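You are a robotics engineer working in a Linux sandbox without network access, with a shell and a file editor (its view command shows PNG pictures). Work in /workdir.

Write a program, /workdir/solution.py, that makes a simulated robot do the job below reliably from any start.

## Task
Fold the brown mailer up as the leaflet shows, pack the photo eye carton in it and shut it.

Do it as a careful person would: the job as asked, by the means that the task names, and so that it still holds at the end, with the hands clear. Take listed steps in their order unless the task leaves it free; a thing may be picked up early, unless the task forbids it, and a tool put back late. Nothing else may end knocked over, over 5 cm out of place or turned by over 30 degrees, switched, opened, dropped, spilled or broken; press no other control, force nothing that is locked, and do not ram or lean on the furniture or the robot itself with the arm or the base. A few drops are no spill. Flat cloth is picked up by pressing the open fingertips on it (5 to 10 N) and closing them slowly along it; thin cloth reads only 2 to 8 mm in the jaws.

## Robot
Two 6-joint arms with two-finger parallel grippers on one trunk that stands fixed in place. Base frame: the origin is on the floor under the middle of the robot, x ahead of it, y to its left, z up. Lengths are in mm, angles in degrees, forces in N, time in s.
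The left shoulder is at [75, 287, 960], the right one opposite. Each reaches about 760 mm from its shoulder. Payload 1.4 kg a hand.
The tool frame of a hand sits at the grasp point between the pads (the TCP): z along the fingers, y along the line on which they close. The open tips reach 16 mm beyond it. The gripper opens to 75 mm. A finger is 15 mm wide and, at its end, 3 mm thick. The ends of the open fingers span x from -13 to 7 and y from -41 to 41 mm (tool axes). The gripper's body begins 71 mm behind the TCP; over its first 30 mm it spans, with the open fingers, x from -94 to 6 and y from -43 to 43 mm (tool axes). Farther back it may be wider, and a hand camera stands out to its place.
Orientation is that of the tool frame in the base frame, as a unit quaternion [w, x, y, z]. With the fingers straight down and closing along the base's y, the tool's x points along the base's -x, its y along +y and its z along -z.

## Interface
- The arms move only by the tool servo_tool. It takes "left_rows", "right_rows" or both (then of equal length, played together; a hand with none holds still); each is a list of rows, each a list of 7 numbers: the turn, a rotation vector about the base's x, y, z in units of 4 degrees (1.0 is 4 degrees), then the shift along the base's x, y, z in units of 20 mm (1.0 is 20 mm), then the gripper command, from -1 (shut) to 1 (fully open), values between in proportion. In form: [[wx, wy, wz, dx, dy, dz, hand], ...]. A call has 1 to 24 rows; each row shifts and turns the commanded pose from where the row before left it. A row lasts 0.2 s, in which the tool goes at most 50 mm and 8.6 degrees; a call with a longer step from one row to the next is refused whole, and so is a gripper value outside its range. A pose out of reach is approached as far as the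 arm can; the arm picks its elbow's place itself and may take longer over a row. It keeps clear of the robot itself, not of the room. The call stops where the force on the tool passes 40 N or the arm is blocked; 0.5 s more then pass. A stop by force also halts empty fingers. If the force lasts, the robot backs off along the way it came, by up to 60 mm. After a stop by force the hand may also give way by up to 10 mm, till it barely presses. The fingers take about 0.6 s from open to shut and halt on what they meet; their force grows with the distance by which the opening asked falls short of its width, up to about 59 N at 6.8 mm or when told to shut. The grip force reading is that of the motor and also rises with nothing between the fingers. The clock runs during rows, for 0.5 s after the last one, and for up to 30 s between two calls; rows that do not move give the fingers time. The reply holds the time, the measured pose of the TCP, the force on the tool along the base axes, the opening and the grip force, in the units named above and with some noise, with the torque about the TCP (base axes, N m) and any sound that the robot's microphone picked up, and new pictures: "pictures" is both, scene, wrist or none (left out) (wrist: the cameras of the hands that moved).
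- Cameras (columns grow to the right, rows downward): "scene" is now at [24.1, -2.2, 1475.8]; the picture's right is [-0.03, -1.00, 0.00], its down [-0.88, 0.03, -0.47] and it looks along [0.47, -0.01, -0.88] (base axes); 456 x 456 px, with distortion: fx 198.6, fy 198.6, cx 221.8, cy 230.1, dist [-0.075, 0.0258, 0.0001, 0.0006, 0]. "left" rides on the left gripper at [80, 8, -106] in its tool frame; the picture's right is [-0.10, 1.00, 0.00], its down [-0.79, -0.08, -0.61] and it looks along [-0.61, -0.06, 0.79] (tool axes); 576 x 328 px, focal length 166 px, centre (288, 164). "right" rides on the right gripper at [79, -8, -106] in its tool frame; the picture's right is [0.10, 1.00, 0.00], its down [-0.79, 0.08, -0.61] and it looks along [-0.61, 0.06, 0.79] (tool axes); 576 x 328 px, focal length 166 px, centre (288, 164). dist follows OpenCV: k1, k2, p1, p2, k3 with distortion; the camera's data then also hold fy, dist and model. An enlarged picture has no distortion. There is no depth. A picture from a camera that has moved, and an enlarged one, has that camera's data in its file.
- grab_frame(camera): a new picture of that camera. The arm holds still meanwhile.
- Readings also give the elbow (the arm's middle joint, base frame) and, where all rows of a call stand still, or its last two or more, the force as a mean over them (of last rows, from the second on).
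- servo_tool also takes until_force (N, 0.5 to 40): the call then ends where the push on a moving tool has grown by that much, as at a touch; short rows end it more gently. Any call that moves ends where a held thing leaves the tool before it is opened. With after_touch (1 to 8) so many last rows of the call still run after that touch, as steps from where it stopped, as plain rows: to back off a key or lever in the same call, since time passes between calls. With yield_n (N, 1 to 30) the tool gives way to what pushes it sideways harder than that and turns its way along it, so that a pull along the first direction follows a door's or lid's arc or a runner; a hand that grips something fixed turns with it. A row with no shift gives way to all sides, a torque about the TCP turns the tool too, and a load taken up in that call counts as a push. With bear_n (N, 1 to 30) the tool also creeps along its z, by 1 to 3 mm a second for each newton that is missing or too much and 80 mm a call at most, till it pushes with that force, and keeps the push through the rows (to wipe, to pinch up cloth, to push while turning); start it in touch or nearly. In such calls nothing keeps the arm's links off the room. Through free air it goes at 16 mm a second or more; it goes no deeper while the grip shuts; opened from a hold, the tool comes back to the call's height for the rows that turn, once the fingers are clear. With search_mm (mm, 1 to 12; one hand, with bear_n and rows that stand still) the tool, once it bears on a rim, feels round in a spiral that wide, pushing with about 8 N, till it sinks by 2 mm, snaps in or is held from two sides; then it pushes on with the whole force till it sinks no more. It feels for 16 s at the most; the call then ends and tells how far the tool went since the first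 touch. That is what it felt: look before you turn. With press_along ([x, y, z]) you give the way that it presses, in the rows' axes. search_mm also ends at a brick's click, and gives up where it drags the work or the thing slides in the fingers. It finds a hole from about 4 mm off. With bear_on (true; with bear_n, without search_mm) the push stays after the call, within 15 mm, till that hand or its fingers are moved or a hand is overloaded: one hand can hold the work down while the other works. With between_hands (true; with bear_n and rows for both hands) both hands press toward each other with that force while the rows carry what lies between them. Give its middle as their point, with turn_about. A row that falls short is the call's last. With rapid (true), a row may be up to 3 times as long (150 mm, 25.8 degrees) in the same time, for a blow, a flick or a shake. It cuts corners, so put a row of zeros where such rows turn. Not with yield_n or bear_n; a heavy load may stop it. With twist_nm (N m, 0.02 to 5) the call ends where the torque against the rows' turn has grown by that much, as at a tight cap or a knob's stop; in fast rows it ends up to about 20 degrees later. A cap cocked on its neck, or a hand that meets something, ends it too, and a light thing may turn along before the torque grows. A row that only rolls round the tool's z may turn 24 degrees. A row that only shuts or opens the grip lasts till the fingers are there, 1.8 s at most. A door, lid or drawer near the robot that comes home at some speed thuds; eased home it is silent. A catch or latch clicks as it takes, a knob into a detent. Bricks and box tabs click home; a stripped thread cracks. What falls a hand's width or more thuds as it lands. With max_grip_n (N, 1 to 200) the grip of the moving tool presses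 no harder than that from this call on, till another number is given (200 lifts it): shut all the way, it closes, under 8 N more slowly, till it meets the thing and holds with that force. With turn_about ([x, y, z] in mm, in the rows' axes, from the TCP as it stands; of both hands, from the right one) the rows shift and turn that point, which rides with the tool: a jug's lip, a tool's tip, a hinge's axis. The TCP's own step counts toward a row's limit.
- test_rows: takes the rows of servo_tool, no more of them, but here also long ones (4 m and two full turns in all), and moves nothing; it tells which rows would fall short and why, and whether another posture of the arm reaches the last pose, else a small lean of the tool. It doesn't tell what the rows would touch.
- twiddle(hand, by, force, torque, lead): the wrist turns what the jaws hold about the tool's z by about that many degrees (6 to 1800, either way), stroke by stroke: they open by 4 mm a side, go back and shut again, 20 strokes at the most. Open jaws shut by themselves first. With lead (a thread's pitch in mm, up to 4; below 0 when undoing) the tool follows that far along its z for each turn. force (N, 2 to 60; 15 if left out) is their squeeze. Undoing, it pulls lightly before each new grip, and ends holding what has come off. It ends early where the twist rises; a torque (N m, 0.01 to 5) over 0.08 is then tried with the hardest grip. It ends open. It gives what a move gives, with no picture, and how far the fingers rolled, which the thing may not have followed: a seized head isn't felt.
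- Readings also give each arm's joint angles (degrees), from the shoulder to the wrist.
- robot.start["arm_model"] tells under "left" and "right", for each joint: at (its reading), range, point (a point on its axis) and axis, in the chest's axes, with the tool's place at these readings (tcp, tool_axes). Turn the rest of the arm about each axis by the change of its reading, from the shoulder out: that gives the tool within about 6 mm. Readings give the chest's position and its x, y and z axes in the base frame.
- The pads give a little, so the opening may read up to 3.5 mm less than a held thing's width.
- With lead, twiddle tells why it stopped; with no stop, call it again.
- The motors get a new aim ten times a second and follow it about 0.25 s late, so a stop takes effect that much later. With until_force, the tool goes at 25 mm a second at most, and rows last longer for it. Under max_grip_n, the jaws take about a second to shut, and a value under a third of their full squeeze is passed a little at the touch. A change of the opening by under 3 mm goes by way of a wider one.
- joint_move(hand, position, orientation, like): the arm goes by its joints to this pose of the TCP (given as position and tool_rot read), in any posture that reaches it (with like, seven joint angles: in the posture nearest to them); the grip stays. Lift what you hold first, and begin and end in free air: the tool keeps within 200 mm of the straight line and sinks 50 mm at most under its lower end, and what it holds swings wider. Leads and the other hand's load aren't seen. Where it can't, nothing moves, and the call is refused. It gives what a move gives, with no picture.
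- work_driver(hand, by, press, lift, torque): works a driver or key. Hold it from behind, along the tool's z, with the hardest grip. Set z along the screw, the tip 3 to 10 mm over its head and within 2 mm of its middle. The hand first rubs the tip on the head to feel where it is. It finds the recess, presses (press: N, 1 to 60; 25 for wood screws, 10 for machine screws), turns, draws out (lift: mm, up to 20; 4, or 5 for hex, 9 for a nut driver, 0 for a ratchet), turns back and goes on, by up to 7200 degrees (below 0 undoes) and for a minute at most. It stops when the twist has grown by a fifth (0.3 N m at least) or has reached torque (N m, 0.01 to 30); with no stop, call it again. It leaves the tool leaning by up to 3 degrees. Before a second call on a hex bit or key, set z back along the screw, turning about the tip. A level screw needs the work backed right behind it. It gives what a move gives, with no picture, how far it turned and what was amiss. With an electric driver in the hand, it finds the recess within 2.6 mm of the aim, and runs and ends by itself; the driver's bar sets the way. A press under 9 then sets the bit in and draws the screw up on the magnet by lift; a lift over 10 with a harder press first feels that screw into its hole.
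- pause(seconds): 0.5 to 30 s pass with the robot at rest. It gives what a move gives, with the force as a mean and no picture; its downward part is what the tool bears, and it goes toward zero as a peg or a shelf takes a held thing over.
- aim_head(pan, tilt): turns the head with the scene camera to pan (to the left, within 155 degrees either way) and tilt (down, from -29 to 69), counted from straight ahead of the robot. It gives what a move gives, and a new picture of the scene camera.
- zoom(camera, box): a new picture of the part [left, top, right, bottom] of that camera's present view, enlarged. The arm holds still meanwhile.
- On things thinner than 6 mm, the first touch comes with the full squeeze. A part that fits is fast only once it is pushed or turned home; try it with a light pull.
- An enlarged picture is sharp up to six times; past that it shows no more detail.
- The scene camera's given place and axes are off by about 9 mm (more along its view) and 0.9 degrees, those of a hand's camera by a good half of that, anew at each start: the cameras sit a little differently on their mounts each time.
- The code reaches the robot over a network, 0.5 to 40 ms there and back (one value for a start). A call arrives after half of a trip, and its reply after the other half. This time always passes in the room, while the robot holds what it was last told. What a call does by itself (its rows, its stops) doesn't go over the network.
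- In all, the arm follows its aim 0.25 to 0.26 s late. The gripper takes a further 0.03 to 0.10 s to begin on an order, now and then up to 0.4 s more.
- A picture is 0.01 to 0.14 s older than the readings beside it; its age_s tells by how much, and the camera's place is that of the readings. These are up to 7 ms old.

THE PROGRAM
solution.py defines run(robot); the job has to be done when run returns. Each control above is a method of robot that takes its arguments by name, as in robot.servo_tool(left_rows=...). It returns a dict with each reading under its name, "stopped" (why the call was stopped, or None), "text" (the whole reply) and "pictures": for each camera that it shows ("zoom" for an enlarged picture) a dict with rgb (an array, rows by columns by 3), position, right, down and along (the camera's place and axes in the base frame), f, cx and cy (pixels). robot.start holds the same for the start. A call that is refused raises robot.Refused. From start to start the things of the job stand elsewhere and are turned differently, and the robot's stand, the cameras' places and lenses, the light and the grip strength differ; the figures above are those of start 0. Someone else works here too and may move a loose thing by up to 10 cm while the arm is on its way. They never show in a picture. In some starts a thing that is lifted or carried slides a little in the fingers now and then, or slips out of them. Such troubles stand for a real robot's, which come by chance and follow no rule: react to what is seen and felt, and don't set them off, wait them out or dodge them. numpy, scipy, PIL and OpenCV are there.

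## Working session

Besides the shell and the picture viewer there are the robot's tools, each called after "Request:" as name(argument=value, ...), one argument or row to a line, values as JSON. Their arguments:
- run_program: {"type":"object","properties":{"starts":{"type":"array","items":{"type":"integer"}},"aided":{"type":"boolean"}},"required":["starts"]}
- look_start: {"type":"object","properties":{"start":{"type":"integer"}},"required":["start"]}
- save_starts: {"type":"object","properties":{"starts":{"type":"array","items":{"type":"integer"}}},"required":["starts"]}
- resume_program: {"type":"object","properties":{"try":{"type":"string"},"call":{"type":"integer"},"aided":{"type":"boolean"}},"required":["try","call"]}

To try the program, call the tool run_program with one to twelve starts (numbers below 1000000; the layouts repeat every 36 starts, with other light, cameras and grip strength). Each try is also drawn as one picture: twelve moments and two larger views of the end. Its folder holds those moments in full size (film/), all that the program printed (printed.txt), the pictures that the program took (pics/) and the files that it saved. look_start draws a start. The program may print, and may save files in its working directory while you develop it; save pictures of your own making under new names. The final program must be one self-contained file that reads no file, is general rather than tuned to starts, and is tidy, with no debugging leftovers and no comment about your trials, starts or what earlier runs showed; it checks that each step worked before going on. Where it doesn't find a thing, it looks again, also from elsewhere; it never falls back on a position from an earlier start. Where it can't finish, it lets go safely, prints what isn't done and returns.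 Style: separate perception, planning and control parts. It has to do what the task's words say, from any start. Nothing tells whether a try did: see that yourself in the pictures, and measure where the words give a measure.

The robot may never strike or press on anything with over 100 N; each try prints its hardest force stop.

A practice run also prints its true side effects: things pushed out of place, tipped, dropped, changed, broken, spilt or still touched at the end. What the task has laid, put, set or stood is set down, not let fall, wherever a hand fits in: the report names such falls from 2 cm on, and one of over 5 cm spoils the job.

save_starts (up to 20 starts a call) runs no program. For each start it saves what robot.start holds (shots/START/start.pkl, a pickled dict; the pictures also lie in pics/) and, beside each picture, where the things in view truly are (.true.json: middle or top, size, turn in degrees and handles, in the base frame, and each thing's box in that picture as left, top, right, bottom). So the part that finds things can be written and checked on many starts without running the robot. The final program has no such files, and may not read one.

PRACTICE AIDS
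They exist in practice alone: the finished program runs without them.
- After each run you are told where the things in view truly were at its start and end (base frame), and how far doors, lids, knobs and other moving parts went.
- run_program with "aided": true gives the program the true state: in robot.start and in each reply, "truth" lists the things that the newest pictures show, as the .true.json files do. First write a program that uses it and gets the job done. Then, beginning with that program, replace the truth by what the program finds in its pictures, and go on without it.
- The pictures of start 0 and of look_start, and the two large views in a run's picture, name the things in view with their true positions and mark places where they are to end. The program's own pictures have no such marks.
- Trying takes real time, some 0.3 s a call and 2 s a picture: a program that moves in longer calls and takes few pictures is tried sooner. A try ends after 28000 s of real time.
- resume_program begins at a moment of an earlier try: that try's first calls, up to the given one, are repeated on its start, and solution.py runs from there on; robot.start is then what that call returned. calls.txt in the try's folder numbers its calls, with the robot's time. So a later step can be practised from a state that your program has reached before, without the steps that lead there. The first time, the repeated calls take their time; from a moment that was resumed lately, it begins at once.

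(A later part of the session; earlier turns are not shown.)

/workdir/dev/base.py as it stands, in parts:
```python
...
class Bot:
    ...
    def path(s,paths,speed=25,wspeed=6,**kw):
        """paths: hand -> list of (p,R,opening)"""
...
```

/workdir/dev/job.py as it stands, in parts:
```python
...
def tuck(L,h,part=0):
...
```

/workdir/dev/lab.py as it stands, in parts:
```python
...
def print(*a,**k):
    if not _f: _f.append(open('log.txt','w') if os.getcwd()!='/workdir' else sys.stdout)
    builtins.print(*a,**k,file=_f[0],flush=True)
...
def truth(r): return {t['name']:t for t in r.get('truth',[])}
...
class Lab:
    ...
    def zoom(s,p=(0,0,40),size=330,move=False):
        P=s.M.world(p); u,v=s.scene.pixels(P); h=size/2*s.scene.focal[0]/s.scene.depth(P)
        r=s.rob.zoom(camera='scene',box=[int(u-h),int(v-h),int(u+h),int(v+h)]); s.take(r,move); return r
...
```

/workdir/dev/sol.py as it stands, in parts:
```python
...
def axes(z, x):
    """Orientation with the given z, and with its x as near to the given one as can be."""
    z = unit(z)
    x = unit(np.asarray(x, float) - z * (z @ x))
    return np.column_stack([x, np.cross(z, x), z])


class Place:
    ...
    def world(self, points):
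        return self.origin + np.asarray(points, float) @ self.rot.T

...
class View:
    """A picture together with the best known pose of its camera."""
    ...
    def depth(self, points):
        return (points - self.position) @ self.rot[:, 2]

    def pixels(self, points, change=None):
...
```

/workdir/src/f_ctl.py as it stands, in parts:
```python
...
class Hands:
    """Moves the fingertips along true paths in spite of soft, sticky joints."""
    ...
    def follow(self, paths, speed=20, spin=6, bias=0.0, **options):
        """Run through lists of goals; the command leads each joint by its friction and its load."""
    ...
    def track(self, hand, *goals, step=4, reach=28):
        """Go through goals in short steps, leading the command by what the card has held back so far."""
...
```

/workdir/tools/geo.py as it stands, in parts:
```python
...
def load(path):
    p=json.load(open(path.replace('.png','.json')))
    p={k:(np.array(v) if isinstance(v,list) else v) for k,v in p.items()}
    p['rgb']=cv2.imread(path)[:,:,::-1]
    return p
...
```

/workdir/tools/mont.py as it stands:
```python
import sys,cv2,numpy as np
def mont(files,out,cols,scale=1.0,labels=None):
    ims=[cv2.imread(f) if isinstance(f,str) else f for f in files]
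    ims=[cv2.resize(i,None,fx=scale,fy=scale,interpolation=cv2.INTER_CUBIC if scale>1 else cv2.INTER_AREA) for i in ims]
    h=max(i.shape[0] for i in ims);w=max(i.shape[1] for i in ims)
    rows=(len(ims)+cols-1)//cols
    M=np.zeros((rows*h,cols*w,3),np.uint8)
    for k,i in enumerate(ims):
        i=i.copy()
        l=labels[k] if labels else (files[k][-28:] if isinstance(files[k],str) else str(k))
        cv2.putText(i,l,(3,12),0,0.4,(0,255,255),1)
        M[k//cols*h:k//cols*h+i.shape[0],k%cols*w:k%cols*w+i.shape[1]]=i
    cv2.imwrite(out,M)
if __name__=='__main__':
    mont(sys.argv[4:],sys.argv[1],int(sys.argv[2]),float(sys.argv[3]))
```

View /workdir/v/b.png

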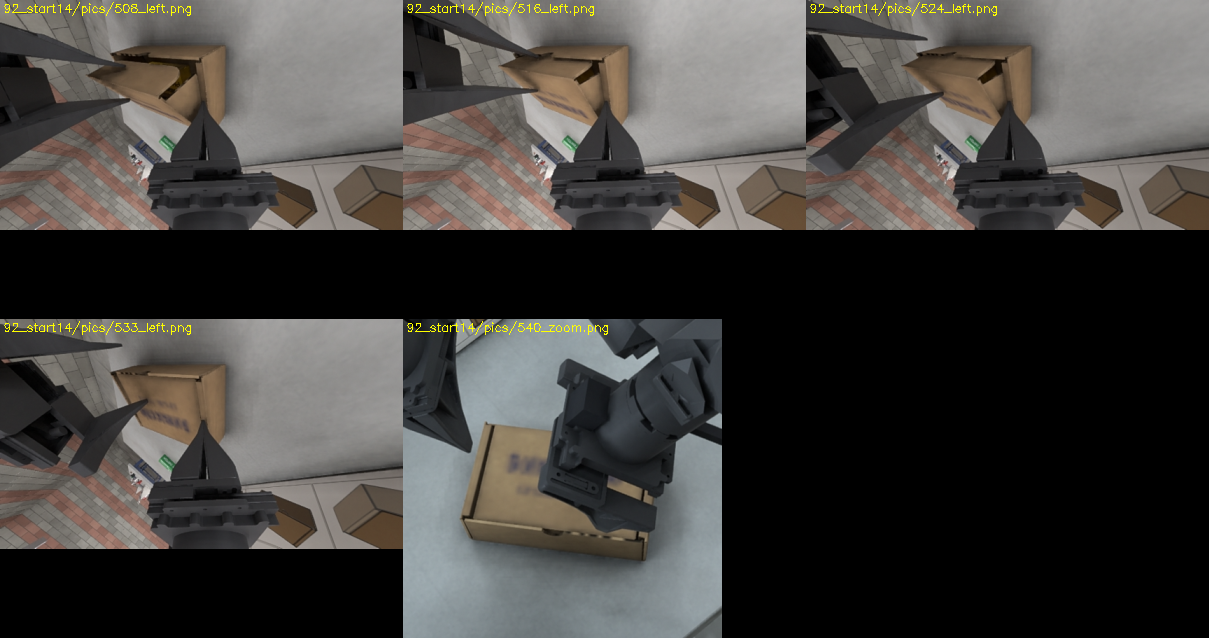

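```bash
cd /workdir
cp dev/job.py dev/job_092.py; cat src/d_see.py; cat tools/top.py; python3 - <<'E'
import json,numpy as np
for s in range(18):
    T={t['name']:t for t in json.load(open(f'/workdir/shots/{s}/pics/000_scene.true.json'))['things']}
    o=f'{s:2d} '
    for k,t in T.items():
        if k.startswith('brown mailer ') or 'centre' not in t: continue
        c=t['centre']; o+=f"{k[:7]} n{(c[0]+c[1])/2**.5:.0f} s{(c[0]-c[1])/2**.5:.0f} y{t.get('yaw',0):.0f} | "
    print(o)
E
```

```text
# -------------------------------------------------------------------------------- perception

class View:
    """A picture together with the best known pose of its camera."""

    def __init__(self, picture):
        self.rgb = picture['rgb']
        self.position = np.array(picture['position'], float)
        self.rot = axes(picture['along'], np.array(picture['right'], float))
        self.focal = vec(picture['f'], picture.get('fy') or picture['f'])
        self.centre = vec(picture['cx'], picture['cy']) - 0.5
        self.dist = picture.get('dist')
        self.colours()

    def colours(self):
        """Balance the colours on the grey of the table, then mark card and gripper."""
        smooth = cv2.GaussianBlur(self.rgb.astype(np.float32), (0, 0), 0.7)
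        light = smooth.mean(2)
        warmth = (smooth[..., 0] + 8) / (smooth[..., 2] + 8)
        bright = light > 0.6 * np.percentile(light, 97)
        coolest = np.percentile(warmth[bright], 8)
        grey = np.median(smooth[bright & (warmth < 1.12 * coolest) & (warmth > 0.95 * coolest)], 0)
        self.tint = smooth / grey
        red, green, blue = self.tint.transpose(2, 0, 1)
        self.light, self.chroma = self.tint.mean(2), red - blue
        self.strength = self.chroma / (red + 0.05)
        self.hue = (green - blue) / np.maximum(self.chroma, 1e-3)
        self.brown = ((self.strength > 0.15) & (self.strength < 0.72) & (self.hue > 0.25) & (self.hue < 0.95)
                      & (self.light > 0.22))
        dark = ((self.light < 0.56) & (self.strength < 0.15)).astype(np.uint8)
        self.dark = cv2.morphologyEx(dark, cv2.MORPH_OPEN, np.ones((5, 5), np.uint8)) > 0

    def nudge(self, change):
        self.position = self.position + change[:3]
        self.rot = from_rotvec(change[3:]) @ self.rot

    def depth(self, points):
        return (points - self.position) @ self.rot[:, 2]

    def pixels(self, points, change=None):
        position, rot = self.position, self.rot
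        if change is not None:
            position, rot = position + change[:3], from_rotvec(change[3:]) @ rot
        seen = (np.asarray(points, float) - position) @ rot
        flat = seen[..., :2] / np.maximum(seen[..., 2:], 1.0)
        if self.dist is not None:
            r2 = np.minimum((flat**2).sum(-1, keepdims=True), 4.0)
            flat = flat * (1 + self.dist[0] * r2 + self.dist[1] * r2**2)
        return self.centre + self.focal * flat

    def inside(self, pixels, border=3):
        return ((pixels >= border) & (pixels < vec(*self.light.shape[::-1]) - 1 - border)).all(-1)


def sample(image, pixels):
    grid = np.asarray(pixels, np.float32).reshape(len(pixels), -1, 2)
    values = cv2.remap(image.astype(np.float32), grid, None, cv2.INTER_LINEAR, borderMode=cv2.BORDER_REPLICATE)
    return values.reshape(pixels.shape[:-1] + image.shape[2:])


def peak(response, steps, reach):
    """Offset and height of the best response in each row, favouring the near ones."""
    best = np.argmax(response * (1 - 0.5 * (steps / reach) ** 2), 1).clip(1, len(steps) - 2)
    before, at, after = (response[np.arange(len(best)), best + k] for k in (-1, 0, 1))
    fine = np.clip(0.5 * (before - after) / np.minimum(before - 2 * at + after, -1e-6), -1, 1)
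    return steps[best] + (steps[1] - steps[0]) * fine, at


def match_outline(view, points, outward, change, reach):
    """Where the card ends along the normal of each outline point of the flat blank."""
    pixels = view.pixels(points, change)
    along = unit(view.pixels(points + 0.5 * np.cross(EZ, outward), change) - pixels)
    normal = view.pixels(points + 0.5 * outward, change) - pixels
    normal = unit(normal - along * (normal * along).sum(1, keepdims=True))
    steps = np.arange(-reach - 1, reach + 1.01, 0.5)
    line = pixels[:, None] + steps[:, None] * normal[:, None]
    chroma = sample(view.chroma, line)
    drop, steps, line = chroma[:, :-4] - chroma[:, 4:], steps[2:-2], line[:, 2:-2]
    drop[sample(view.dark, line + 3 * normal[:, None]) > 0.1] = 0
    drop[sample(view.brown, line - 2 * normal[:, None]) < 0.5] = 0
    offset, height = peak(drop, steps, reach)
    found = (view.depth(points) > 30) & view.inside(pixels) & (height > 0.05) & (sample(view.dark, pixels) < 0.5)
    return (pixels + offset[:, None] * normal)[found], normal[found], found


def robust_step(misfit, values, centre, spread, scale, share):
    """One reweighted Gauss-Newton step; gives the new values and their information matrix."""
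    residual = misfit(values)
    slope = np.array([(misfit(values + 0.01 * e) - residual) / 0.01 for e in np.eye(len(values))]).T
    weight = share / (1 + (residual / scale) ** 2) ** 2 / scale**2
    information = slope.T @ (weight[:, None] * slope) + np.diag(spread**-2.0)
    pull = slope.T @ (weight * residual) + (values - centre) / spread**2
    return values - np.linalg.solve(information, pull), information


def locate_camera(view, place):
    """Correct a view's pose by the outline of the flat blank; gives its covariance, or None."""
    rim = RIM[RIM[:, 5] < 0]
    points = place.world(np.c_[rim[:, 1:3], np.full(len(rim), 2 * HALF)])
    outward = np.c_[rim[:, 3:5], np.zeros(len(rim))] @ place.rot.T
    change, spread = np.zeros(6), vec(15, 15, 15, 4, 4, 4)
    for reach in (30, 24, 16, 10, 6, 4, 2.5, 2, 2):
        targets, normals, found = match_outline(view, points, outward, change, reach)
        if found.sum() < 40:
            return None

        def misfit(values):
            return ((view.pixels(points[found], values) - targets) * normals).sum(1)

        for _ in range(3):
            change, information = robust_step(misfit, change, 0, spread, reach / 4, 0.25 if reach < 5 else 0.05)
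    if (np.abs(misfit(change)) < 0.7).sum() < 110:
        return None
    view.nudge(change)
    return np.linalg.inv(information)
import sys; sys.path.insert(0,'/workdir/dev'); sys.path.insert(0,'/workdir/tools')
from lab import *
from mont import mont
def top(v,step=2.5):
    X,Y=np.meshgrid(np.arange(900,100,-step),np.arange(600,-400,-step),indexing='ij')
    return sample(v.rgb,v.pixels(np.dstack([X,Y,X*0+730]))).astype(np.uint8)
if __name__=='__main__':
    ims=[];ss=[int(a) for a in sys.argv[1:]]
    for s in ss:
        st=pickle.load(open(f'/workdir/shots/{s}/start.pkl','rb')); im=top(View(st['pictures']['scene']))[...,::-1].copy()
        for x in range(200,900,100):
            for y in range(-300,600,100): cv2.circle(im,(int((600-y)/2.5),int((900-x)/2.5)),2 if (x,y)==(400,0) else 1,(0,0,255),-1)
        ims.append(im)
    mont(ims,'/workdir/v/a.png',4,1,labels=[str(s) for s in ss])
 0 brown m n265 s227 y-37 | photo e n317 s472 y79 | 
 1 brown m n387 s228 y-81 | photo e n350 s569 y32 | 
 2 brown m n301 s166 y-31 | photo e n239 s506 y-68 | 
 3 brown m n250 s288 y-36 | photo e n280 s571 y87 | leaflet n680 s221 y-62 | 
 4 brown m n384 s149 y-13 | photo e n400 s539 y39 | 
 5 brown m n380 s192 y-58 | photo e n330 s489 y-149 | 
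 6 brown m n437 s269 y18 | photo e n397 s500 y-117 | 
 7 brown m n374 s186 y-56 | photo e n361 s448 y79 | 
 8 brown m n238 s317 y-69 | photo e n277 s529 y-173 | 
 9 brown m n211 s161 y-35 | photo e n282 s500 y-144 | 
10 brown m n323 s209 y15 | photo e n264 s477 y-152 | 
11 brown m n216 s293 y-55 | photo e n185 s566 y168 | 
12 brown m n255 s115 y-25 | photo e n290 s458 y-109 | 
13 brown m n397 s159 y-80 | photo e n353 s436 y-128 | 
14 brown m n331 s209 y-81 | photo e n264 s512 y117 | 
15 brown m n380 s109 y-65 | photo e n413 s543 y-143 | 
16 brown m n331 s192 y-34 | photo e n267 s470 y138 | 
17 brown m n373 s213 y-25 | photo e n358 s552 y58 | 
```

```bash
cd /workdir; python3 tools/top.py 0 3 5 8 11 16; ls v | head -30; ls tools
```

```text
017_start16.png
017_start5.png
a.png
b.png
blank_raw.png
armfit.py
geo.py
mont.py
plot.py
top.py
```

View /workdir/v/a.png

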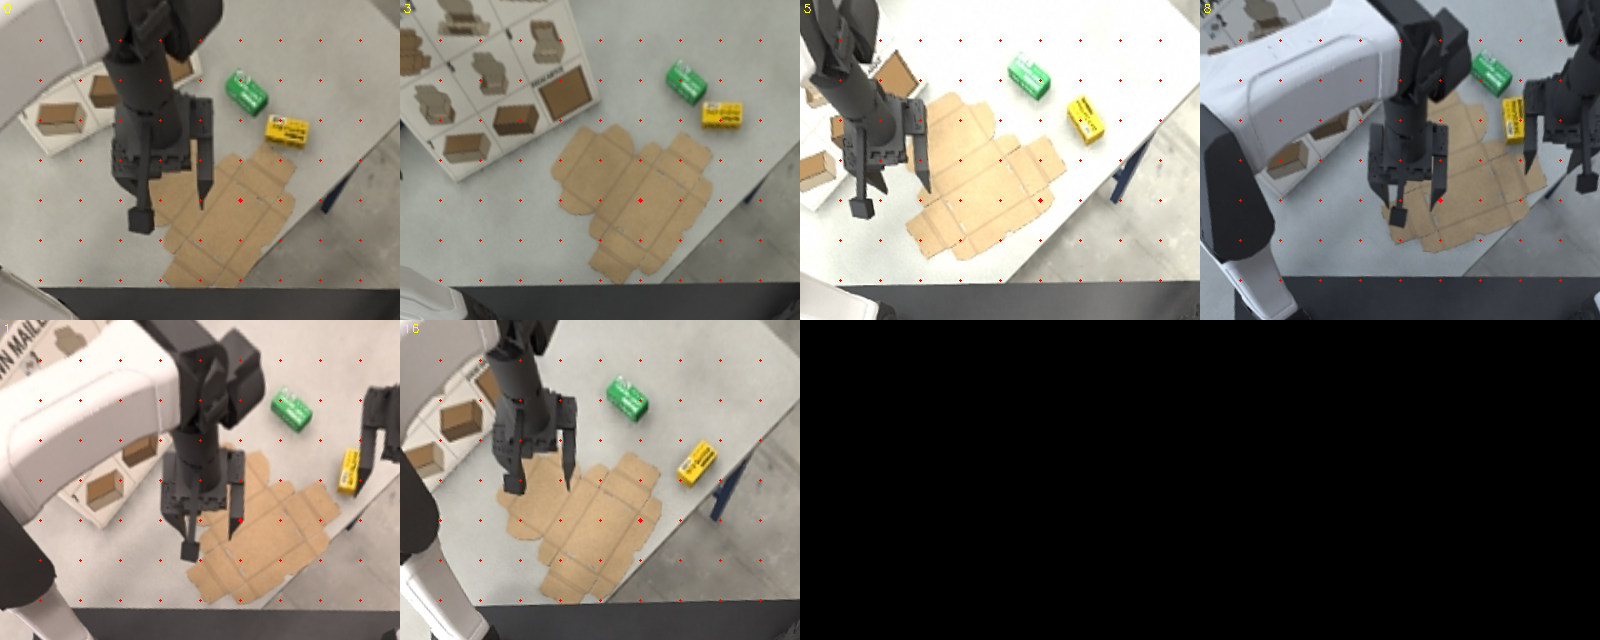

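```bash
cd /workdir; cat tools/mont.py; python3 - <<'E'
import pickle,json
st=pickle.load(open('/workdir/shots/3/start.pkl','rb'))
print([k for k in st]); print({k:v for k,v in st['pictures']['scene'].items() if k!='rgb'})
for s in range(18):
    st=pickle.load(open(f'/workdir/shots/{s}/start.pkl','rb')); print(s,st['head pan, tilt'],st['left_position'],st['right_position'],st['chest position'],[round(x) for x in st['pictures']['scene']['position']])
E
ls runs | head -30 | tr '\n' ' '
```

```text
import sys,cv2,numpy as np
def mont(files,out,cols,scale=1.0,labels=None):
    ims=[cv2.imread(f) if isinstance(f,str) else f for f in files]
    ims=[cv2.resize(i,None,fx=scale,fy=scale,interpolation=cv2.INTER_CUBIC if scale>1 else cv2.INTER_AREA) for i in ims]
    h=max(i.shape[0] for i in ims);w=max(i.shape[1] for i in ims)
    rows=(len(ims)+cols-1)//cols
    M=np.zeros((rows*h,cols*w,3),np.uint8)
    for k,i in enumerate(ims):
        i=i.copy()
        l=labels[k] if labels else (files[k][-28:] if isinstance(files[k],str) else str(k))
        cv2.putText(i,l,(3,12),0,0.4,(0,255,255),1)
        M[k//cols*h:k//cols*h+i.shape[0],k%cols*w:k%cols*w+i.shape[1]]=i
    cv2.imwrite(out,M)
if __name__=='__main__':
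    mont(sys.argv[4:],sys.argv[1],int(sys.argv[2]),float(sys.argv[3]))
['stopped', 'text', 'time', 'left_position', 'left_tool_rot', 'left_ft_force', 'left_torque', 'left_opening', 'left_grasp_force', 'left_joint angles', 'left_elbow', 'right_position', 'right_tool_rot', 'right_ft_force', 'right_torque', 'right_opening', 'right_grasp_force', 'right_joint angles', 'right_elbow', 'chest position', 'chest axes', 'head pan, tilt', 'pictures', 'arm_model']
{'position': array([  21.4,  -17.5, 1475.3]), 'right': array([-0.252 , -0.9677,  0.    ]), 'down': array([-0.8587,  0.2236, -0.4612]), 'along': array([ 0.4463, -0.1162, -0.8873]), 'f': 253.9, 'cx': 221.8, 'cy': 230.1, 'fy': 253.9, 'dist': array([-0.075 ,  0.0258,  0.0001,  0.0006,  0.    ]), 'model': 'radial', 'age_s': 0.028}
0 [-1.8, 62.1] [255.9, 90.4, 1012.3] [321.9, -525.7, 942.7] [0.0, 0.1, 959.8] [24, -2, 1476]
1 [1.8, 66.6] [294.6, 159.4, 998.2] [344.2, -497.2, 942.1] [0.1, 0.1, 960.1] [18, 2, 1471]
2 [-8.5, 68.8] [342.1, 198.1, 940.6] [338.9, -505.2, 941.8] [-0.1, 0.2, 960.2] [14, -9, 1468]
3 [-14.6, 62.5] [356.3, 476.3, 941.4] [236.0, -493.0, 988.3] [-0.1, -0.0, 959.9] [21, -18, 1475]
4 [2.3, 61.4] [332.3, 264.4, 985.7] [366.6, -458.3, 941.1] [0.0, 0.2, 960.0] [25, 3, 1477]
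5 [-1.0, 68.3] [315.2, 239.5, 939.8] [287.1, -429.3, 1001.4] [0.1, 0.1, 960.1] [15, -1, 1469]
6 [4.9, 65.9] [301.9, 143.1, 966.0] [281.9, -432.9, 997.3] [-0.2, 0.1, 959.9] [18, 6, 1471]
7 [0.2, 68.8] [335.8, 209.7, 940.9] [363.8, -469.9, 943.2] [-0.0, 0.1, 960.0] [15, 0, 1468]
8 [-3.2, 61.8] [270.2, 39.6, 942.8] [341.0, -198.1, 941.0] [-0.0, 0.1, 959.9] [24, -4, 1476]
9 [13.8, 68.8] [317.7, 94.4, 942.0] [257.1, -467.5, 999.8] [0.1, -0.0, 960.3] [13, 14, 1468]
10 [-1.3, 59.3] [302.7, 136.8, 1017.4] [337.3, -507.6, 943.1] [-0.3, 0.0, 960.2] [28, -2, 1479]
11 [-11.5, 61.8] [269.1, 48.6, 967.9] [319.8, -231.0, 1010.2] [0.0, -0.0, 960.1] [23, -14, 1476]
12 [-5.0, 68.8] [296.4, 156.3, 970.3] [353.5, -485.9, 942.4] [0.0, -0.0, 960.0] [14, -5, 1468]
13 [18.1, 62.9] [335.4, 211.2, 987.2] [294.1, -406.9, 962.9] [-0.1, 0.0, 960.0] [20, 22, 1475]
14 [6.0, 63.8] [300.9, 148.1, 985.7] [337.3, -512.3, 942.9] [0.0, 0.1, 960.2] [21, 7, 1474]
15 [6.1, 56.3] [318.4, 289.1, 1004.2] [375.5, -441.8, 942.6] [0.1, 0.2, 960.0] [31, 8, 1483]
16 [-2.5, 58.7] [361.2, 159.5, 940.9] [276.1, -442.4, 981.3] [0.0, -0.0, 960.0] [29, -3, 1480]
17 [11.8, 63.2] [352.1, 175.9, 941.0] [278.4, -439.4, 999.7] [-0.0, -0.1, 960.1] [21, 14, 1474]
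002_start1 003_start3 004_start3 005_start3 006_start5 007_start8 008_start4 009_start8 010_start8 011_start8 012_start8 013_start8 014_start8 015_start8 016_start8 017_start16 017_start5 018_start16 019_start16 020_start16 021_start14 022_start14 023_start14 024_start14 025_start14 026_start14 027_start14 028_start14 029_start14 030_start14 
```

```bash
cd /workdir; mkdir -p data; cat > solution.py <<'E'
import sys; sys.path.insert(0,'/workdir/dev')
from job import *
def run(robot):
    L=Lab(robot); H=L.H; R0=axes(-EZ,-EX); park={'left':vec(230,480,930),'right':vec(250,-450,930)}
    H.follow({h:[Goal(park[h],R0,0)] for h in HANDS},speed=35)
    out={'start':{k:v for k,v in robot.start.items() if k!='pictures'}}
    out['scene']=robot.grab_frame(camera='scene'); v=View(out['scene']['pictures']['scene']); T=truth(robot.start)
    for k,P,size in (('wide',vec(470,20,730),800),('blank',L.M.world((0,50,0)),520),('yellow',vec(*T['photo eye carton']['centre']),200)):
        u,w=v.pixels(P); h=size/2*v.focal[0]/v.depth(P); out[k]=robot.zoom(camera='scene',box=[int(u-h),int(w-h),int(u+h),int(w+h)])
    pickle.dump(out,open('look.pkl','wb'))
E
```

```text
(no output)
```

Request:
run_program(
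  starts=[0,1,2,3,4,5,6,7,8,9,10,11],
  aided=true,
)

```text
start 0: the program ran to its end; ended at 3 s after 5 calls; force stops 0; side effects: none; picture: runs/093_start0/film.png
truly, at the start (base frame, mm): brown mailer middle [348.0, 27.0, 731.0], turned -37.0 degrees; photo eye carton middle [558.0, -109.0, 743.0], turned 79.0 degrees; brown mailer inside top [350.0, 30.0, 733.0], turned -37.0 degrees; brown mailer left outer wall middle [252.0, 98.0, 731.0], turned to -0.0 degrees (shut 90.0, open 0.0); brown mailer left wall top middle [228.0, 116.0, 731.0], turned to 0.0 degrees (shut 90.0, open 0.0); brown mailer left inner wall middle [204.0, 133.0, 731.0], turned to 0.0 degrees (shut 90.0, open 0.0); brown mailer left back ear middle [305.0, 161.0, 731.0], turned to 0.0 degrees (shut 90.0, open 0.0); brown mailer left front ear middle [207.0, 29.0, 731.0], turned to -0.0 degrees (shut 90.0, open 0.0); brown mailer back wall middle [398.0, 94.0, 731.0], turned to -0.0 degrees (shut 90.0, open 0.0); brown mailer front wall middle [299.0, -40.0, 731.0], turned to 0.0 degrees (shut 90.0, open 0.0); brown mailer left lid wing middle [365.0, 220.0, 731.0], turned to 0.0 degrees (shut 90.0, open 0.0); brown mailer lid middle [446.0, 159.0, 731.0], turned to -0.0 degrees (shut 90.0, open 0.0); brown mailer right outer wall middle [444.0, -45.0, 731.0], turned to -0.0 degrees (shut 90.0, open 0.0); brown mailer right back ear middle [489.0, 24.0, 731.0], turned to 0.0 degrees (shut 90.0, open 0.0); brown mailer right front ear middle [392.0, -107.0, 731.0], turned to -0.0 degrees (shut 90.0, open 0.0); brown mailer right wall top middle [468.0, -62.0, 731.0], turned to 0.0 degrees (shut 90.0, open 0.0)
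truly, at the end (base frame, mm): brown mailer middle [348.0, 27.0, 731.0], turned -37.0 degrees; photo eye carton middle [558.0, -109.0, 743.0], turned 79.0 degrees; brown mailer inside top [350.0, 30.0, 733.0], turned -37.0 degrees; brown mailer left lid wing middle [365.0, 220.0, 731.0], turned to 0.0 degrees (shut 90.0, open 0.0); brown mailer left back ear middle [305.0, 161.0, 731.0], turned to 0.0 degrees (shut 90.0, open 0.0); brown mailer left inner wall middle [204.0, 133.0, 731.0], turned to 0.0 degrees (shut 90.0, open 0.0); brown mailer left wall top middle [228.0, 116.0, 731.0], turned to 0.0 degrees (shut 90.0, open 0.0); brown mailer tuck flap middle [492.0, 221.0, 731.0], turned to -0.0 degrees (shut 90.0, open 0.0); brown mailer right front ear middle [392.0, -107.0, 731.0], turned to -0.0 degrees (shut 90.0, open 0.0); brown mailer left outer wall middle [252.0, 98.0, 731.0], turned to -0.0 degrees (shut 90.0, open 0.0); brown mailer lid middle [446.0, 159.0, 731.0], turned to -0.0 degrees (shut 90.0, open 0.0)
truly, parts that move: brown mailer left outer wall turns from 90 (shut) to 0 (open) degrees: -0 at the start, -0 to -0 on the way, -0 at the end; brown mailer left wall top turns from 90 (shut) to 0 (open) degrees: 0 at the start, 0 to 0 on the way, 0 at the end; brown mailer left inner wall turns from 90 (shut) to 0 (open) degrees: 0 at the start, 0 to 0 on the way, 0 at the end; brown mailer left back ear turns from 90 (shut) to 0 (open) degrees: 0 at the start, 0 to 0 on the way, 0 at the end; brown mailer left front ear turns from 90 (shut) to 0 (open) degrees: -0 at the start, -0 to -0 on the way, -0 at the end; brown mailer back wall turns from 90 (shut) to 0 (open) degrees: -0 at the start, -0 to -0 on the way, -0 at the end; brown mailer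 front wall turns from 90 (shut) to 0 (open) degrees: 0 at the start, 0 to 0 on the way, 0 at the end; brown mailer left lid wing turns from 90 (shut) to 0 (open) degrees: 0 at the start, 0 to 0 on the way, 0 at the end

start 1: the program ran to its end; ended at 3 s after 5 calls; force stops 0; side effects: none; picture: runs/093_start1/film.png
truly, at the start (base frame, mm): brown mailer middle [435.0, 113.0, 731.0], turned -81.0 degrees; photo eye carton middle [650.0, -155.0, 743.0], turned 32.0 degrees; brown mailer inside top [439.0, 113.0, 733.0], turned -81.0 degrees; brown mailer left front ear middle [337.0, 214.0, 731.0], turned to -0.0 degrees (shut 90.0, open 0.0); brown mailer front wall middle [353.0, 100.0, 731.0], turned to 0.0 degrees (shut 90.0, open 0.0); brown mailer left outer wall middle [417.0, 231.0, 731.0], turned to -0.0 degrees (shut 90.0, open 0.0); brown mailer left wall top middle [413.0, 261.0, 731.0], turned to 0.0 degrees (shut 90.0, open 0.0); brown mailer left inner wall middle [408.0, 290.0, 731.0], turned to 0.0 degrees (shut 90.0, open 0.0); brown mailer right front ear middle [371.0, -13.0, 731.0], turned to -0.0 degrees (shut 90.0, open 0.0); brown mailer left back ear middle [499.0, 238.0, 731.0], turned to 0.0 degrees (shut 90.0, open 0.0); brown mailer back wall middle [517.0, 125.0, 731.0], turned to -0.0 degrees (shut 90.0, open 0.0); brown mailer right outer wall middle [453.0, -6.0, 731.0], turned to -0.0 degrees (shut 90.0, open 0.0); brown mailer right wall top middle [457.0, -35.0, 731.0], turned to 0.0 degrees (shut 90.0, open 0.0); brown mailer right inner wall middle [462.0, -64.0, 731.0], turned to 0.0 degrees (shut 90.0, open 0.0); brown mailer right back ear middle [533.0, 12.0, 731.0], turned to 0.0 degrees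 (shut 90.0, open 0.0); brown mailer left lid wing middle [584.0, 237.0, 731.0], turned to 0.0 degrees (shut 90.0, open 0.0)
truly, at the end (base frame, mm): brown mailer middle [435.0, 113.0, 731.0], turned -81.0 degrees; photo eye carton middle [650.0, -155.0, 743.0], turned 32.0 degrees; brown mailer inside top [439.0, 113.0, 733.0], turned -81.0 degrees; brown mailer left inner wall middle [408.0, 290.0, 731.0], turned to 0.0 degrees (shut 90.0, open 0.0); brown mailer left wall top middle [413.0, 261.0, 731.0], turned to 0.0 degrees (shut 90.0, open 0.0); brown mailer left front ear middle [337.0, 214.0, 731.0], turned to -0.0 degrees (shut 90.0, open 0.0); brown mailer left outer wall middle [417.0, 231.0, 731.0], turned to -0.0 degrees (shut 90.0, open 0.0); brown mailer left back ear middle [499.0, 238.0, 731.0], turned to 0.0 degrees (shut 90.0, open 0.0)
truly, parts that move: brown mailer left front ear turns from 90 (shut) to 0 (open) degrees: -0 at the start, -0 to -0 on the way, -0 at the end; brown mailer front wall turns from 90 (shut) to 0 (open) degrees: 0 at the start, 0 to 0 on the way, 0 at the end; brown mailer left outer wall turns from 90 (shut) to 0 (open) degrees: -0 at the start, -0 to -0 on the way, -0 at the end; brown mailer left wall top turns from 90 (shut) to 0 (open) degrees: 0 at the start, 0 to 0 on the way, 0 at the end; brown mailer left inner wall turns from 90 (shut) to 0 (open) degrees: 0 at the start, 0 to 0 on the way, 0 at the end; brown mailer right front ear turns from 90 (shut) to 0 (open) degrees: -0 at the start, -0 to -0 on the way, -0 at the end; brown mailer left back ear turns from 90 (shut) to 0 (open) degrees: 0 at the start, 0 to 0 on the way, 0 at the end; brown mailer back wall turns from 90 (shut) to 0 (open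) degrees: -0 at the start, -0 to -0 on the way, -0 at the end

start 2: the program ran to its end; ended at 3 s after 5 calls; force stops 0; side effects: none; picture: runs/093_start2/film.png
truly, at the start (base frame, mm): brown mailer middle [330.0, 95.0, 731.0], turned -31.0 degrees; photo eye carton middle [527.0, -189.0, 743.0], turned -68.0 degrees; brown mailer inside top [332.0, 98.0, 733.0], turned -31.0 degrees; brown mailer back wall middle [373.0, 166.0, 731.0], turned to -0.0 degrees (shut 90.0, open 0.0); brown mailer left back ear middle [274.0, 224.0, 731.0], turned to 0.0 degrees (shut 90.0, open 0.0); brown mailer lid middle [415.0, 235.0, 731.0], turned to -0.0 degrees (shut 90.0, open 0.0); brown mailer left lid wing middle [330.0, 289.0, 731.0], turned to 0.0 degrees (shut 90.0, open 0.0); brown mailer left outer wall middle [227.0, 157.0, 731.0], turned to -0.0 degrees (shut 90.0, open 0.0); brown mailer left wall top middle [202.0, 173.0, 731.0], turned to 0.0 degrees (shut 90.0, open 0.0); brown mailer tuck flap middle [456.0, 302.0, 731.0], turned to -0.0 degrees (shut 90.0, open 0.0); brown mailer right back ear middle [470.0, 105.0, 731.0], turned to 0.0 degrees (shut 90.0, open 0.0); brown mailer right lid wing middle [502.0, 183.0, 731.0], turned to 0.0 degrees (shut 90.0, open 0.0); brown mailer left inner wall middle [177.0, 188.0, 731.0], turned to 0.0 degrees (shut 90.0, open 0.0); brown mailer front wall middle [287.0, 24.0, 731.0], turned to 0.0 degrees (shut 90.0, open 0.0); brown mailer right outer wall middle [432.0, 32.0, 731.0], turned to -0.0 degrees (shut 90.0, open 0.0); brown mailer left front ear middle [189.0, 85.0, 731.0], turned to -0.0 degrees (shut 90.0, open 0.0)
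truly, at the end (base frame, mm): brown mailer middle [330.0, 95.0, 731.0], turned -31.0 degrees; photo eye carton middle [527.0, -189.0, 743.0], turned -68.0 degrees; brown mailer inside top [332.0, 98.0, 733.0], turned -31.0 degrees; brown mailer left lid wing middle [330.0, 289.0, 731.0], turned to 0.0 degrees (shut 90.0, open 0.0); brown mailer left back ear middle [274.0, 224.0, 731.0], turned to 0.0 degrees (shut 90.0, open 0.0); brown mailer tuck flap middle [456.0, 302.0, 731.0], turned to -0.0 degrees (shut 90.0, open 0.0); brown mailer left inner wall middle [177.0, 188.0, 731.0], turned to 0.0 degrees (shut 90.0, open 0.0); brown mailer lid middle [415.0, 235.0, 731.0], turned to -0.0 degrees (shut 90.0, open 0.0); brown mailer left wall top middle [202.0, 173.0, 731.0], turned to 0.0 degrees (shut 90.0, open 0.0); brown mailer left outer wall middle [227.0, 157.0, 731.0], turned to -0.0 degrees (shut 90.0, open 0.0); brown mailer back wall middle [373.0, 166.0, 731.0], turned to -0.0 degrees (shut 90.0, open 0.0); brown mailer left front ear middle [189.0, 85.0, 731.0], turned to -0.0 degrees (shut 90.0, open 0.0); brown mailer right lid wing middle [502.0, 183.0, 731.0], turned to 0.0 degrees (shut 90.0, open 0.0)
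truly, parts that move: brown mailer back wall turns from 90 (shut) to 0 (open) degrees: -0 at the start, -0 to -0 on the way, -0 at the end; brown mailer left back ear turns from 90 (shut) to 0 (open) degrees: 0 at the start, 0 to 0 on the way, 0 at the end; brown mailer lid turns from 90 (shut) to 0 (open) degrees: -0 at the start, -0 to -0 on the way, -0 at the end; brown mailer left lid wing turns from 90 (shut) to 0 (open) degrees: 0 at the start, 0 to 0 on the way, 0 at the end; brown mailer left outer wall turns from 90 (shut) to 0 (open) degrees: -0 at the start, -0 to -0 on the way, -0 at the end; brown mailer left wall top turns from 90 (shut) to 0 (open) degrees: 0 at the start, 0 to 0 on the way, 0 at the end; brown mailer tuck flap turns from 90 (shut) to 0 (open) degrees: -0 at the start, -0 to -0 on the way, -0 at the end; brown mailer right back ear turns from 90 (shut) to 0 (open) degrees: 0 at the start, 0 to 0 on the way, 0 at the end

start 3: the program ran to its end; ended at 2 s after 5 calls; force stops 0; side effects: none; picture: runs/093_start3/film.png
truly, at the start (base frame, mm): brown mailer middle [381.0, -27.0, 731.0], turned -36.0 degrees; photo eye carton middle [602.0, -206.0, 743.0], turned 87.0 degrees; brown mailer inside top [383.0, -24.0, 733.0], turned -36.0 degrees; leaflet middle [637.0, 324.0, 863.0], turned -62.0 degrees; brown mailer left lid wing middle [396.0, 166.0, 731.0], turned to 0.0 degrees (shut 90.0, open 0.0); brown mailer tuck flap middle [523.0, 169.0, 731.0], turned to -0.0 degrees (shut 90.0, open 0.0); brown mailer left back ear middle [336.0, 106.0, 731.0], turned to 0.0 degrees (shut 90.0, open 0.0); brown mailer lid middle [477.0, 106.0, 731.0], turned to -0.0 degrees (shut 90.0, open 0.0)
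truly, at the end (base frame, mm): brown mailer middle [381.0, -27.0, 731.0], turned -36.0 degrees; photo eye carton middle [602.0, -206.0, 743.0], turned 87.0 degrees; brown mailer inside top [383.0, -24.0, 733.0], turned -36.0 degrees; brown mailer right front ear middle [426.0, -161.0, 731.0], turned to -0.0 degrees (shut 90.0, open 0.0); brown mailer left lid wing middle [396.0, 166.0, 731.0], turned to 0.0 degrees (shut 90.0, open 0.0); brown mailer front wall middle [332.0, -94.0, 731.0], turned to 0.0 degrees (shut 90.0, open 0.0)
truly, parts that move: brown mailer left lid wing turns from 90 (shut) to 0 (open) degrees: 0 at the start, 0 to 0 on the way, 0 at the end; brown mailer tuck flap turns from 90 (shut) to 0 (open) degrees: -0 at the start, -0 to -0 on the way, -0 at the end; brown mailer left back ear turns from 90 (shut) to 0 (open) degrees: 0 at the start, 0 to 0 on the way, 0 at the end; brown mailer lid turns from 90 (shut) to 0 (open) degrees: -0 at the start, -0 to -0 on the way, -0 at the end; brown mailer right front ear turns from 90 (shut) to 0 (open) degrees: -0 at the start, -0 to -0 on the way, -0 at the end; brown mailer front wall turns from 90 (shut) to 0 (open) degrees: 0 at the start, 0 to 0 on the way, 0 at the end

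start 4: the program ran to its end; ended at 2 s after 5 calls; force stops 0; side effects: none; picture: runs/093_start4/film.png
truly, at the start (base frame, mm): brown mailer middle [377.0, 166.0, 731.0], turned -13.0 degrees; photo eye carton middle [664.0, -98.0, 743.0], turned 39.0 degrees; brown mailer inside top [378.0, 170.0, 733.0], turned -13.0 degrees; brown mailer left back ear middle [283.0, 271.0, 731.0], turned to 0.0 degrees (shut 90.0, open 0.0); brown mailer back wall middle [395.0, 247.0, 731.0], turned to -0.0 degrees (shut 90.0, open 0.0); brown mailer left lid wing middle [315.0, 350.0, 731.0], turned to 0.0 degrees (shut 90.0, open 0.0); brown mailer lid middle [413.0, 326.0, 731.0], turned to -0.0 degrees (shut 90.0, open 0.0); brown mailer left outer wall middle [260.0, 192.0, 731.0], turned to -0.0 degrees (shut 90.0, open 0.0); brown mailer left wall top middle [231.0, 199.0, 731.0], turned to 0.0 degrees (shut 90.0, open 0.0); brown mailer left inner wall middle [202.0, 205.0, 731.0], turned to 0.0 degrees (shut 90.0, open 0.0); brown mailer tuck flap middle [430.0, 402.0, 731.0], turned to -0.0 degrees (shut 90.0, open 0.0); brown mailer left front ear middle [247.0, 111.0, 731.0], turned to -0.0 degrees (shut 90.0, open 0.0); brown mailer right back ear middle [507.0, 220.0, 731.0], turned to 0.0 degrees (shut 90.0, open 0.0); brown mailer front wall middle [359.0, 85.0, 731.0], turned to 0.0 degrees (shut 90.0, open 0.0); brown mailer right lid wing middle [512.0, 305.0, 731.0], turned to 0.0 degrees (shut 90.0, open 0.0); brown mailer right outer wall middle [494.0, 139.0, 731.0], turned to -0.0 degrees (shut 90.0, open 0.0)
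truly, at the end (base frame, mm): brown mailer middle [377.0, 166.0, 731.0], turned -13.0 degrees; photo eye carton middle [664.0, -98.0, 743.0], turned 39.0 degrees; brown mailer inside top [378.0, 170.0, 733.0], turned -13.0 degrees; brown mailer left lid wing middle [315.0, 350.0, 731.0], turned to 0.0 degrees (shut 90.0, open 0.0); brown mailer left back ear middle [283.0, 271.0, 731.0], turned to 0.0 degrees (shut 90.0, open 0.0); brown mailer tuck flap middle [430.0, 402.0, 731.0], turned to -0.0 degrees (shut 90.0, open 0.0); brown mailer lid middle [413.0, 326.0, 731.0], turned to -0.0 degrees (shut 90.0, open 0.0); brown mailer left inner wall middle [202.0, 205.0, 731.0], turned to 0.0 degrees (shut 90.0, open 0.0); brown mailer left wall top middle [231.0, 199.0, 731.0], turned to 0.0 degrees (shut 90.0, open 0.0); brown mailer back wall middle [395.0, 247.0, 731.0], turned to -0.0 degrees (shut 90.0, open 0.0); brown mailer left outer wall middle [260.0, 192.0, 731.0], turned to -0.0 degrees (shut 90.0, open 0.0); brown mailer right lid wing middle [512.0, 305.0, 731.0], turned to 0.0 degrees (shut 90.0, open 0.0); brown mailer left front ear middle [247.0, 111.0, 731.0], turned to -0.0 degrees (shut 90.0, open 0.0); brown mailer right back ear middle [507.0, 220.0, 731.0], turned to 0.0 degrees (shut 90.0, open 0.0)
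truly, parts that move: brown mailer left back ear turns from 90 (shut) to 0 (open) degrees: 0 at the start, 0 to 0 on the way, 0 at the end; brown mailer back wall turns from 90 (shut) to 0 (open) degrees: -0 at the start, -0 to -0 on the way, -0 at the end; brown mailer left lid wing turns from 90 (shut) to 0 (open) degrees: 0 at the start, 0 to 0 on the way, 0 at the end; brown mailer lid turns from 90 (shut) to 0 (open) degrees: -0 at the start, -0 to -0 on the way, -0 at the end; brown mailer left outer wall turns from 90 (shut) to 0 (open) degrees: -0 at the start, -0 to -0 on the way, -0 at the end; brown mailer left wall top turns from 90 (shut) to 0 (open) degrees: 0 at the start, 0 to 0 on the way, 0 at the end; brown mailer left inner wall turns from 90 (shut) to 0 (open) degrees: 0 at the start, 0 to 0 on the way, 0 at the end; brown mailer tuck flap turns from 90 (shut) to 0 (open) degrees: -0 at the start, -0 to -0 on the way, -0 at the end

start 5: the program ran to its end; ended at 2 s after 5 calls; force stops 0; side effects: none; picture: runs/093_start5/film.png
truly, at the start (base frame, mm): brown mailer middle [405.0, 133.0, 731.0], turned -58.0 degrees; photo eye carton middle [579.0, -113.0, 743.0], turned -149.0 degrees; brown mailer inside top [408.0, 135.0, 733.0], turned -58.0 degrees; brown mailer left wall top middle [326.0, 260.0, 731.0], turned to 0.0 degrees (shut 90.0, open 0.0); brown mailer left outer wall middle [342.0, 235.0, 731.0], turned to -0.0 degrees (shut 90.0, open 0.0); brown mailer left inner wall middle [311.0, 285.0, 731.0], turned to 0.0 degrees (shut 90.0, open 0.0); brown mailer left front ear middle [275.0, 188.0, 731.0], turned to -0.0 degrees (shut 90.0, open 0.0); brown mailer left back ear middle [414.0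, 273.0, 731.0], turned to 0.0 degrees (shut 90.0, open 0.0); brown mailer front wall middle [334.0, 89.0, 731.0], turned to 0.0 degrees (shut 90.0, open 0.0); brown mailer back wall middle [475.0, 176.0, 731.0], turned to -0.0 degrees (shut 90.0, open 0.0); brown mailer left lid wing middle [493.0, 306.0, 731.0], turned to 0.0 degrees (shut 90.0, open 0.0); brown mailer lid middle [545.0, 219.0, 731.0], turned to -0.0 degrees (shut 90.0, open 0.0); brown mailer right outer wall middle [467.0, 30.0, 731.0], turned to -0.0 degrees (shut 90.0, open 0.0); brown mailer right front ear middle [395.0, -8.0, 731.0], turned to -0.0 degrees (shut 90.0, open 0.0); brown mailer right back ear middle [534.0, 78.0, 731.0], turned to 0.0 degrees (shut 90.0, open 0.0); brown mailer right wall top middle [483.0, 5.0, 731.0], turned to 0.0 degrees (shut 90.0, open 0.0)
truly, at the end (base frame, mm): brown mailer middle [405.0, 133.0, 731.0], turned -58.0 degrees; photo eye carton middle [579.0, -113.0, 743.0], turned -149.0 degrees; brown mailer inside top [408.0, 135.0, 733.0], turned -58.0 degrees; brown mailer left inner wall middle [311.0, 285.0, 731.0], turned to 0.0 degrees (shut 90.0, open 0.0); brown mailer left wall top middle [326.0, 260.0, 731.0], turned to 0.0 degrees (shut 90.0, open 0.0); brown mailer left outer wall middle [342.0, 235.0, 731.0], turned to -0.0 degrees (shut 90.0, open 0.0); brown mailer left back ear middle [414.0, 273.0, 731.0], turned to 0.0 degrees (shut 90.0, open 0.0); brown mailer left front ear middle [275.0, 188.0, 731.0], turned to -0.0 degrees (shut 90.0, open 0.0); leaflet middle [593.0, 483.0, 863.0], turned -42.0 degrees; brown mailer left lid wing middle [493.0, 306.0, 731.0], turned to 0.0 degrees (shut 90.0, open 0.0)
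truly, parts that move: brown mailer left wall top turns from 90 (shut) to 0 (open) degrees: 0 at the start, 0 to 0 on the way, 0 at the end; brown mailer left outer wall turns from 90 (shut) to 0 (open) degrees: -0 at the start, -0 to -0 on the way, -0 at the end; brown mailer left inner wall turns from 90 (shut) to 0 (open) degrees: 0 at the start, 0 to 0 on the way, 0 at the end; brown mailer left front ear turns from 90 (shut) to 0 (open) degrees: -0 at the start, -0 to -0 on the way, -0 at the end; brown mailer left back ear turns from 90 (shut) to 0 (open) degrees: 0 at the start, 0 to 0 on the way, 0 at the end; brown mailer front wall turns from 90 (shut) to 0 (open) degrees: 0 at the start, 0 to 0 on the way, 0 at the end; brown mailer back wall turns from 90 (shut) to 0 (open) degrees: -0 at the start, -0 to -0 on the way, -0 at the end; brown mailer left lid wing turns from 90 (shut) to 0 (open) degrees: 0 at the start, 0 to 0 on the way, 0 at the end

start 6: the program ran to its end; ended at 3 s after 5 calls; force stops 0; side effects: none; picture: runs/093_start6/film.png
truly, at the start (base frame, mm): brown mailer middle [499.0, 119.0, 731.0], turned 18.0 degrees; photo eye carton middle [634.0, -73.0, 743.0], turned -117.0 degrees; brown mailer inside top [498.0, 122.0, 733.0], turned 18.0 degrees; brown mailer left back ear middle [365.0, 161.0, 731.0], turned to 0.0 degrees (shut 90.0, open 0.0); brown mailer left inner wall middle [329.0, 63.0, 731.0], turned to 0.0 degrees (shut 90.0, open 0.0); brown mailer left wall top middle [357.0, 72.0, 731.0], turned to 0.0 degrees (shut 90.0, open 0.0); brown mailer left outer wall middle [385.0, 81.0, 731.0], turned to -0.0 degrees (shut 90.0, open 0.0); brown mailer left lid wing middle [352.0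, 245.0, 731.0], turned to 0.0 degrees (shut 90.0, open 0.0); brown mailer back wall middle [474.0, 198.0, 731.0], turned to -0.0 degrees (shut 90.0, open 0.0); brown mailer left front ear middle [416.0, 5.0, 731.0], turned to -0.0 degrees (shut 90.0, open 0.0); brown mailer lid middle [448.0, 275.0, 731.0], turned to -0.0 degrees (shut 90.0, open 0.0); brown mailer tuck flap middle [424.0, 349.0, 731.0], turned to -0.0 degrees (shut 90.0, open 0.0); brown mailer front wall middle [525.0, 40.0, 731.0], turned to 0.0 degrees (shut 90.0, open 0.0); brown mailer right lid wing middle [544.0, 307.0, 731.0], turned to 0.0 degrees (shut 90.0, open 0.0); brown mailer right back ear middle [583.0, 232.0, 731.0], turned to 0.0 degrees (shut 90.0, open 0.0); brown mailer right outer wall middle [613.0, 156.0, 731.0], turned to -0.0 degrees (shut 90.0, open 0.0)
truly, at the end (base frame, mm): brown mailer middle [499.0, 119.0, 731.0], turned 18.0 degrees; photo eye carton middle [634.0, -73.0, 743.0], turned -117.0 degrees; brown mailer inside top [498.0, 122.0, 733.0], turned 18.0 degrees; brown mailer tuck flap middle [424.0, 349.0, 731.0], turned to -0.0 degrees (shut 90.0, open 0.0); brown mailer left lid wing middle [352.0, 245.0, 731.0], turned to 0.0 degrees (shut 90.0, open 0.0); brown mailer lid middle [448.0, 275.0, 731.0], turned to -0.0 degrees (shut 90.0, open 0.0); brown mailer left back ear middle [365.0, 161.0, 731.0], turned to 0.0 degrees (shut 90.0, open 0.0); brown mailer right lid wing middle [544.0, 307.0, 731.0], turned to 0.0 degrees (shut 90.0, open 0.0); brown mailer back wall middle [474.0, 198.0, 731.0], turned to -0.0 degrees (shut 90.0, open 0.0)
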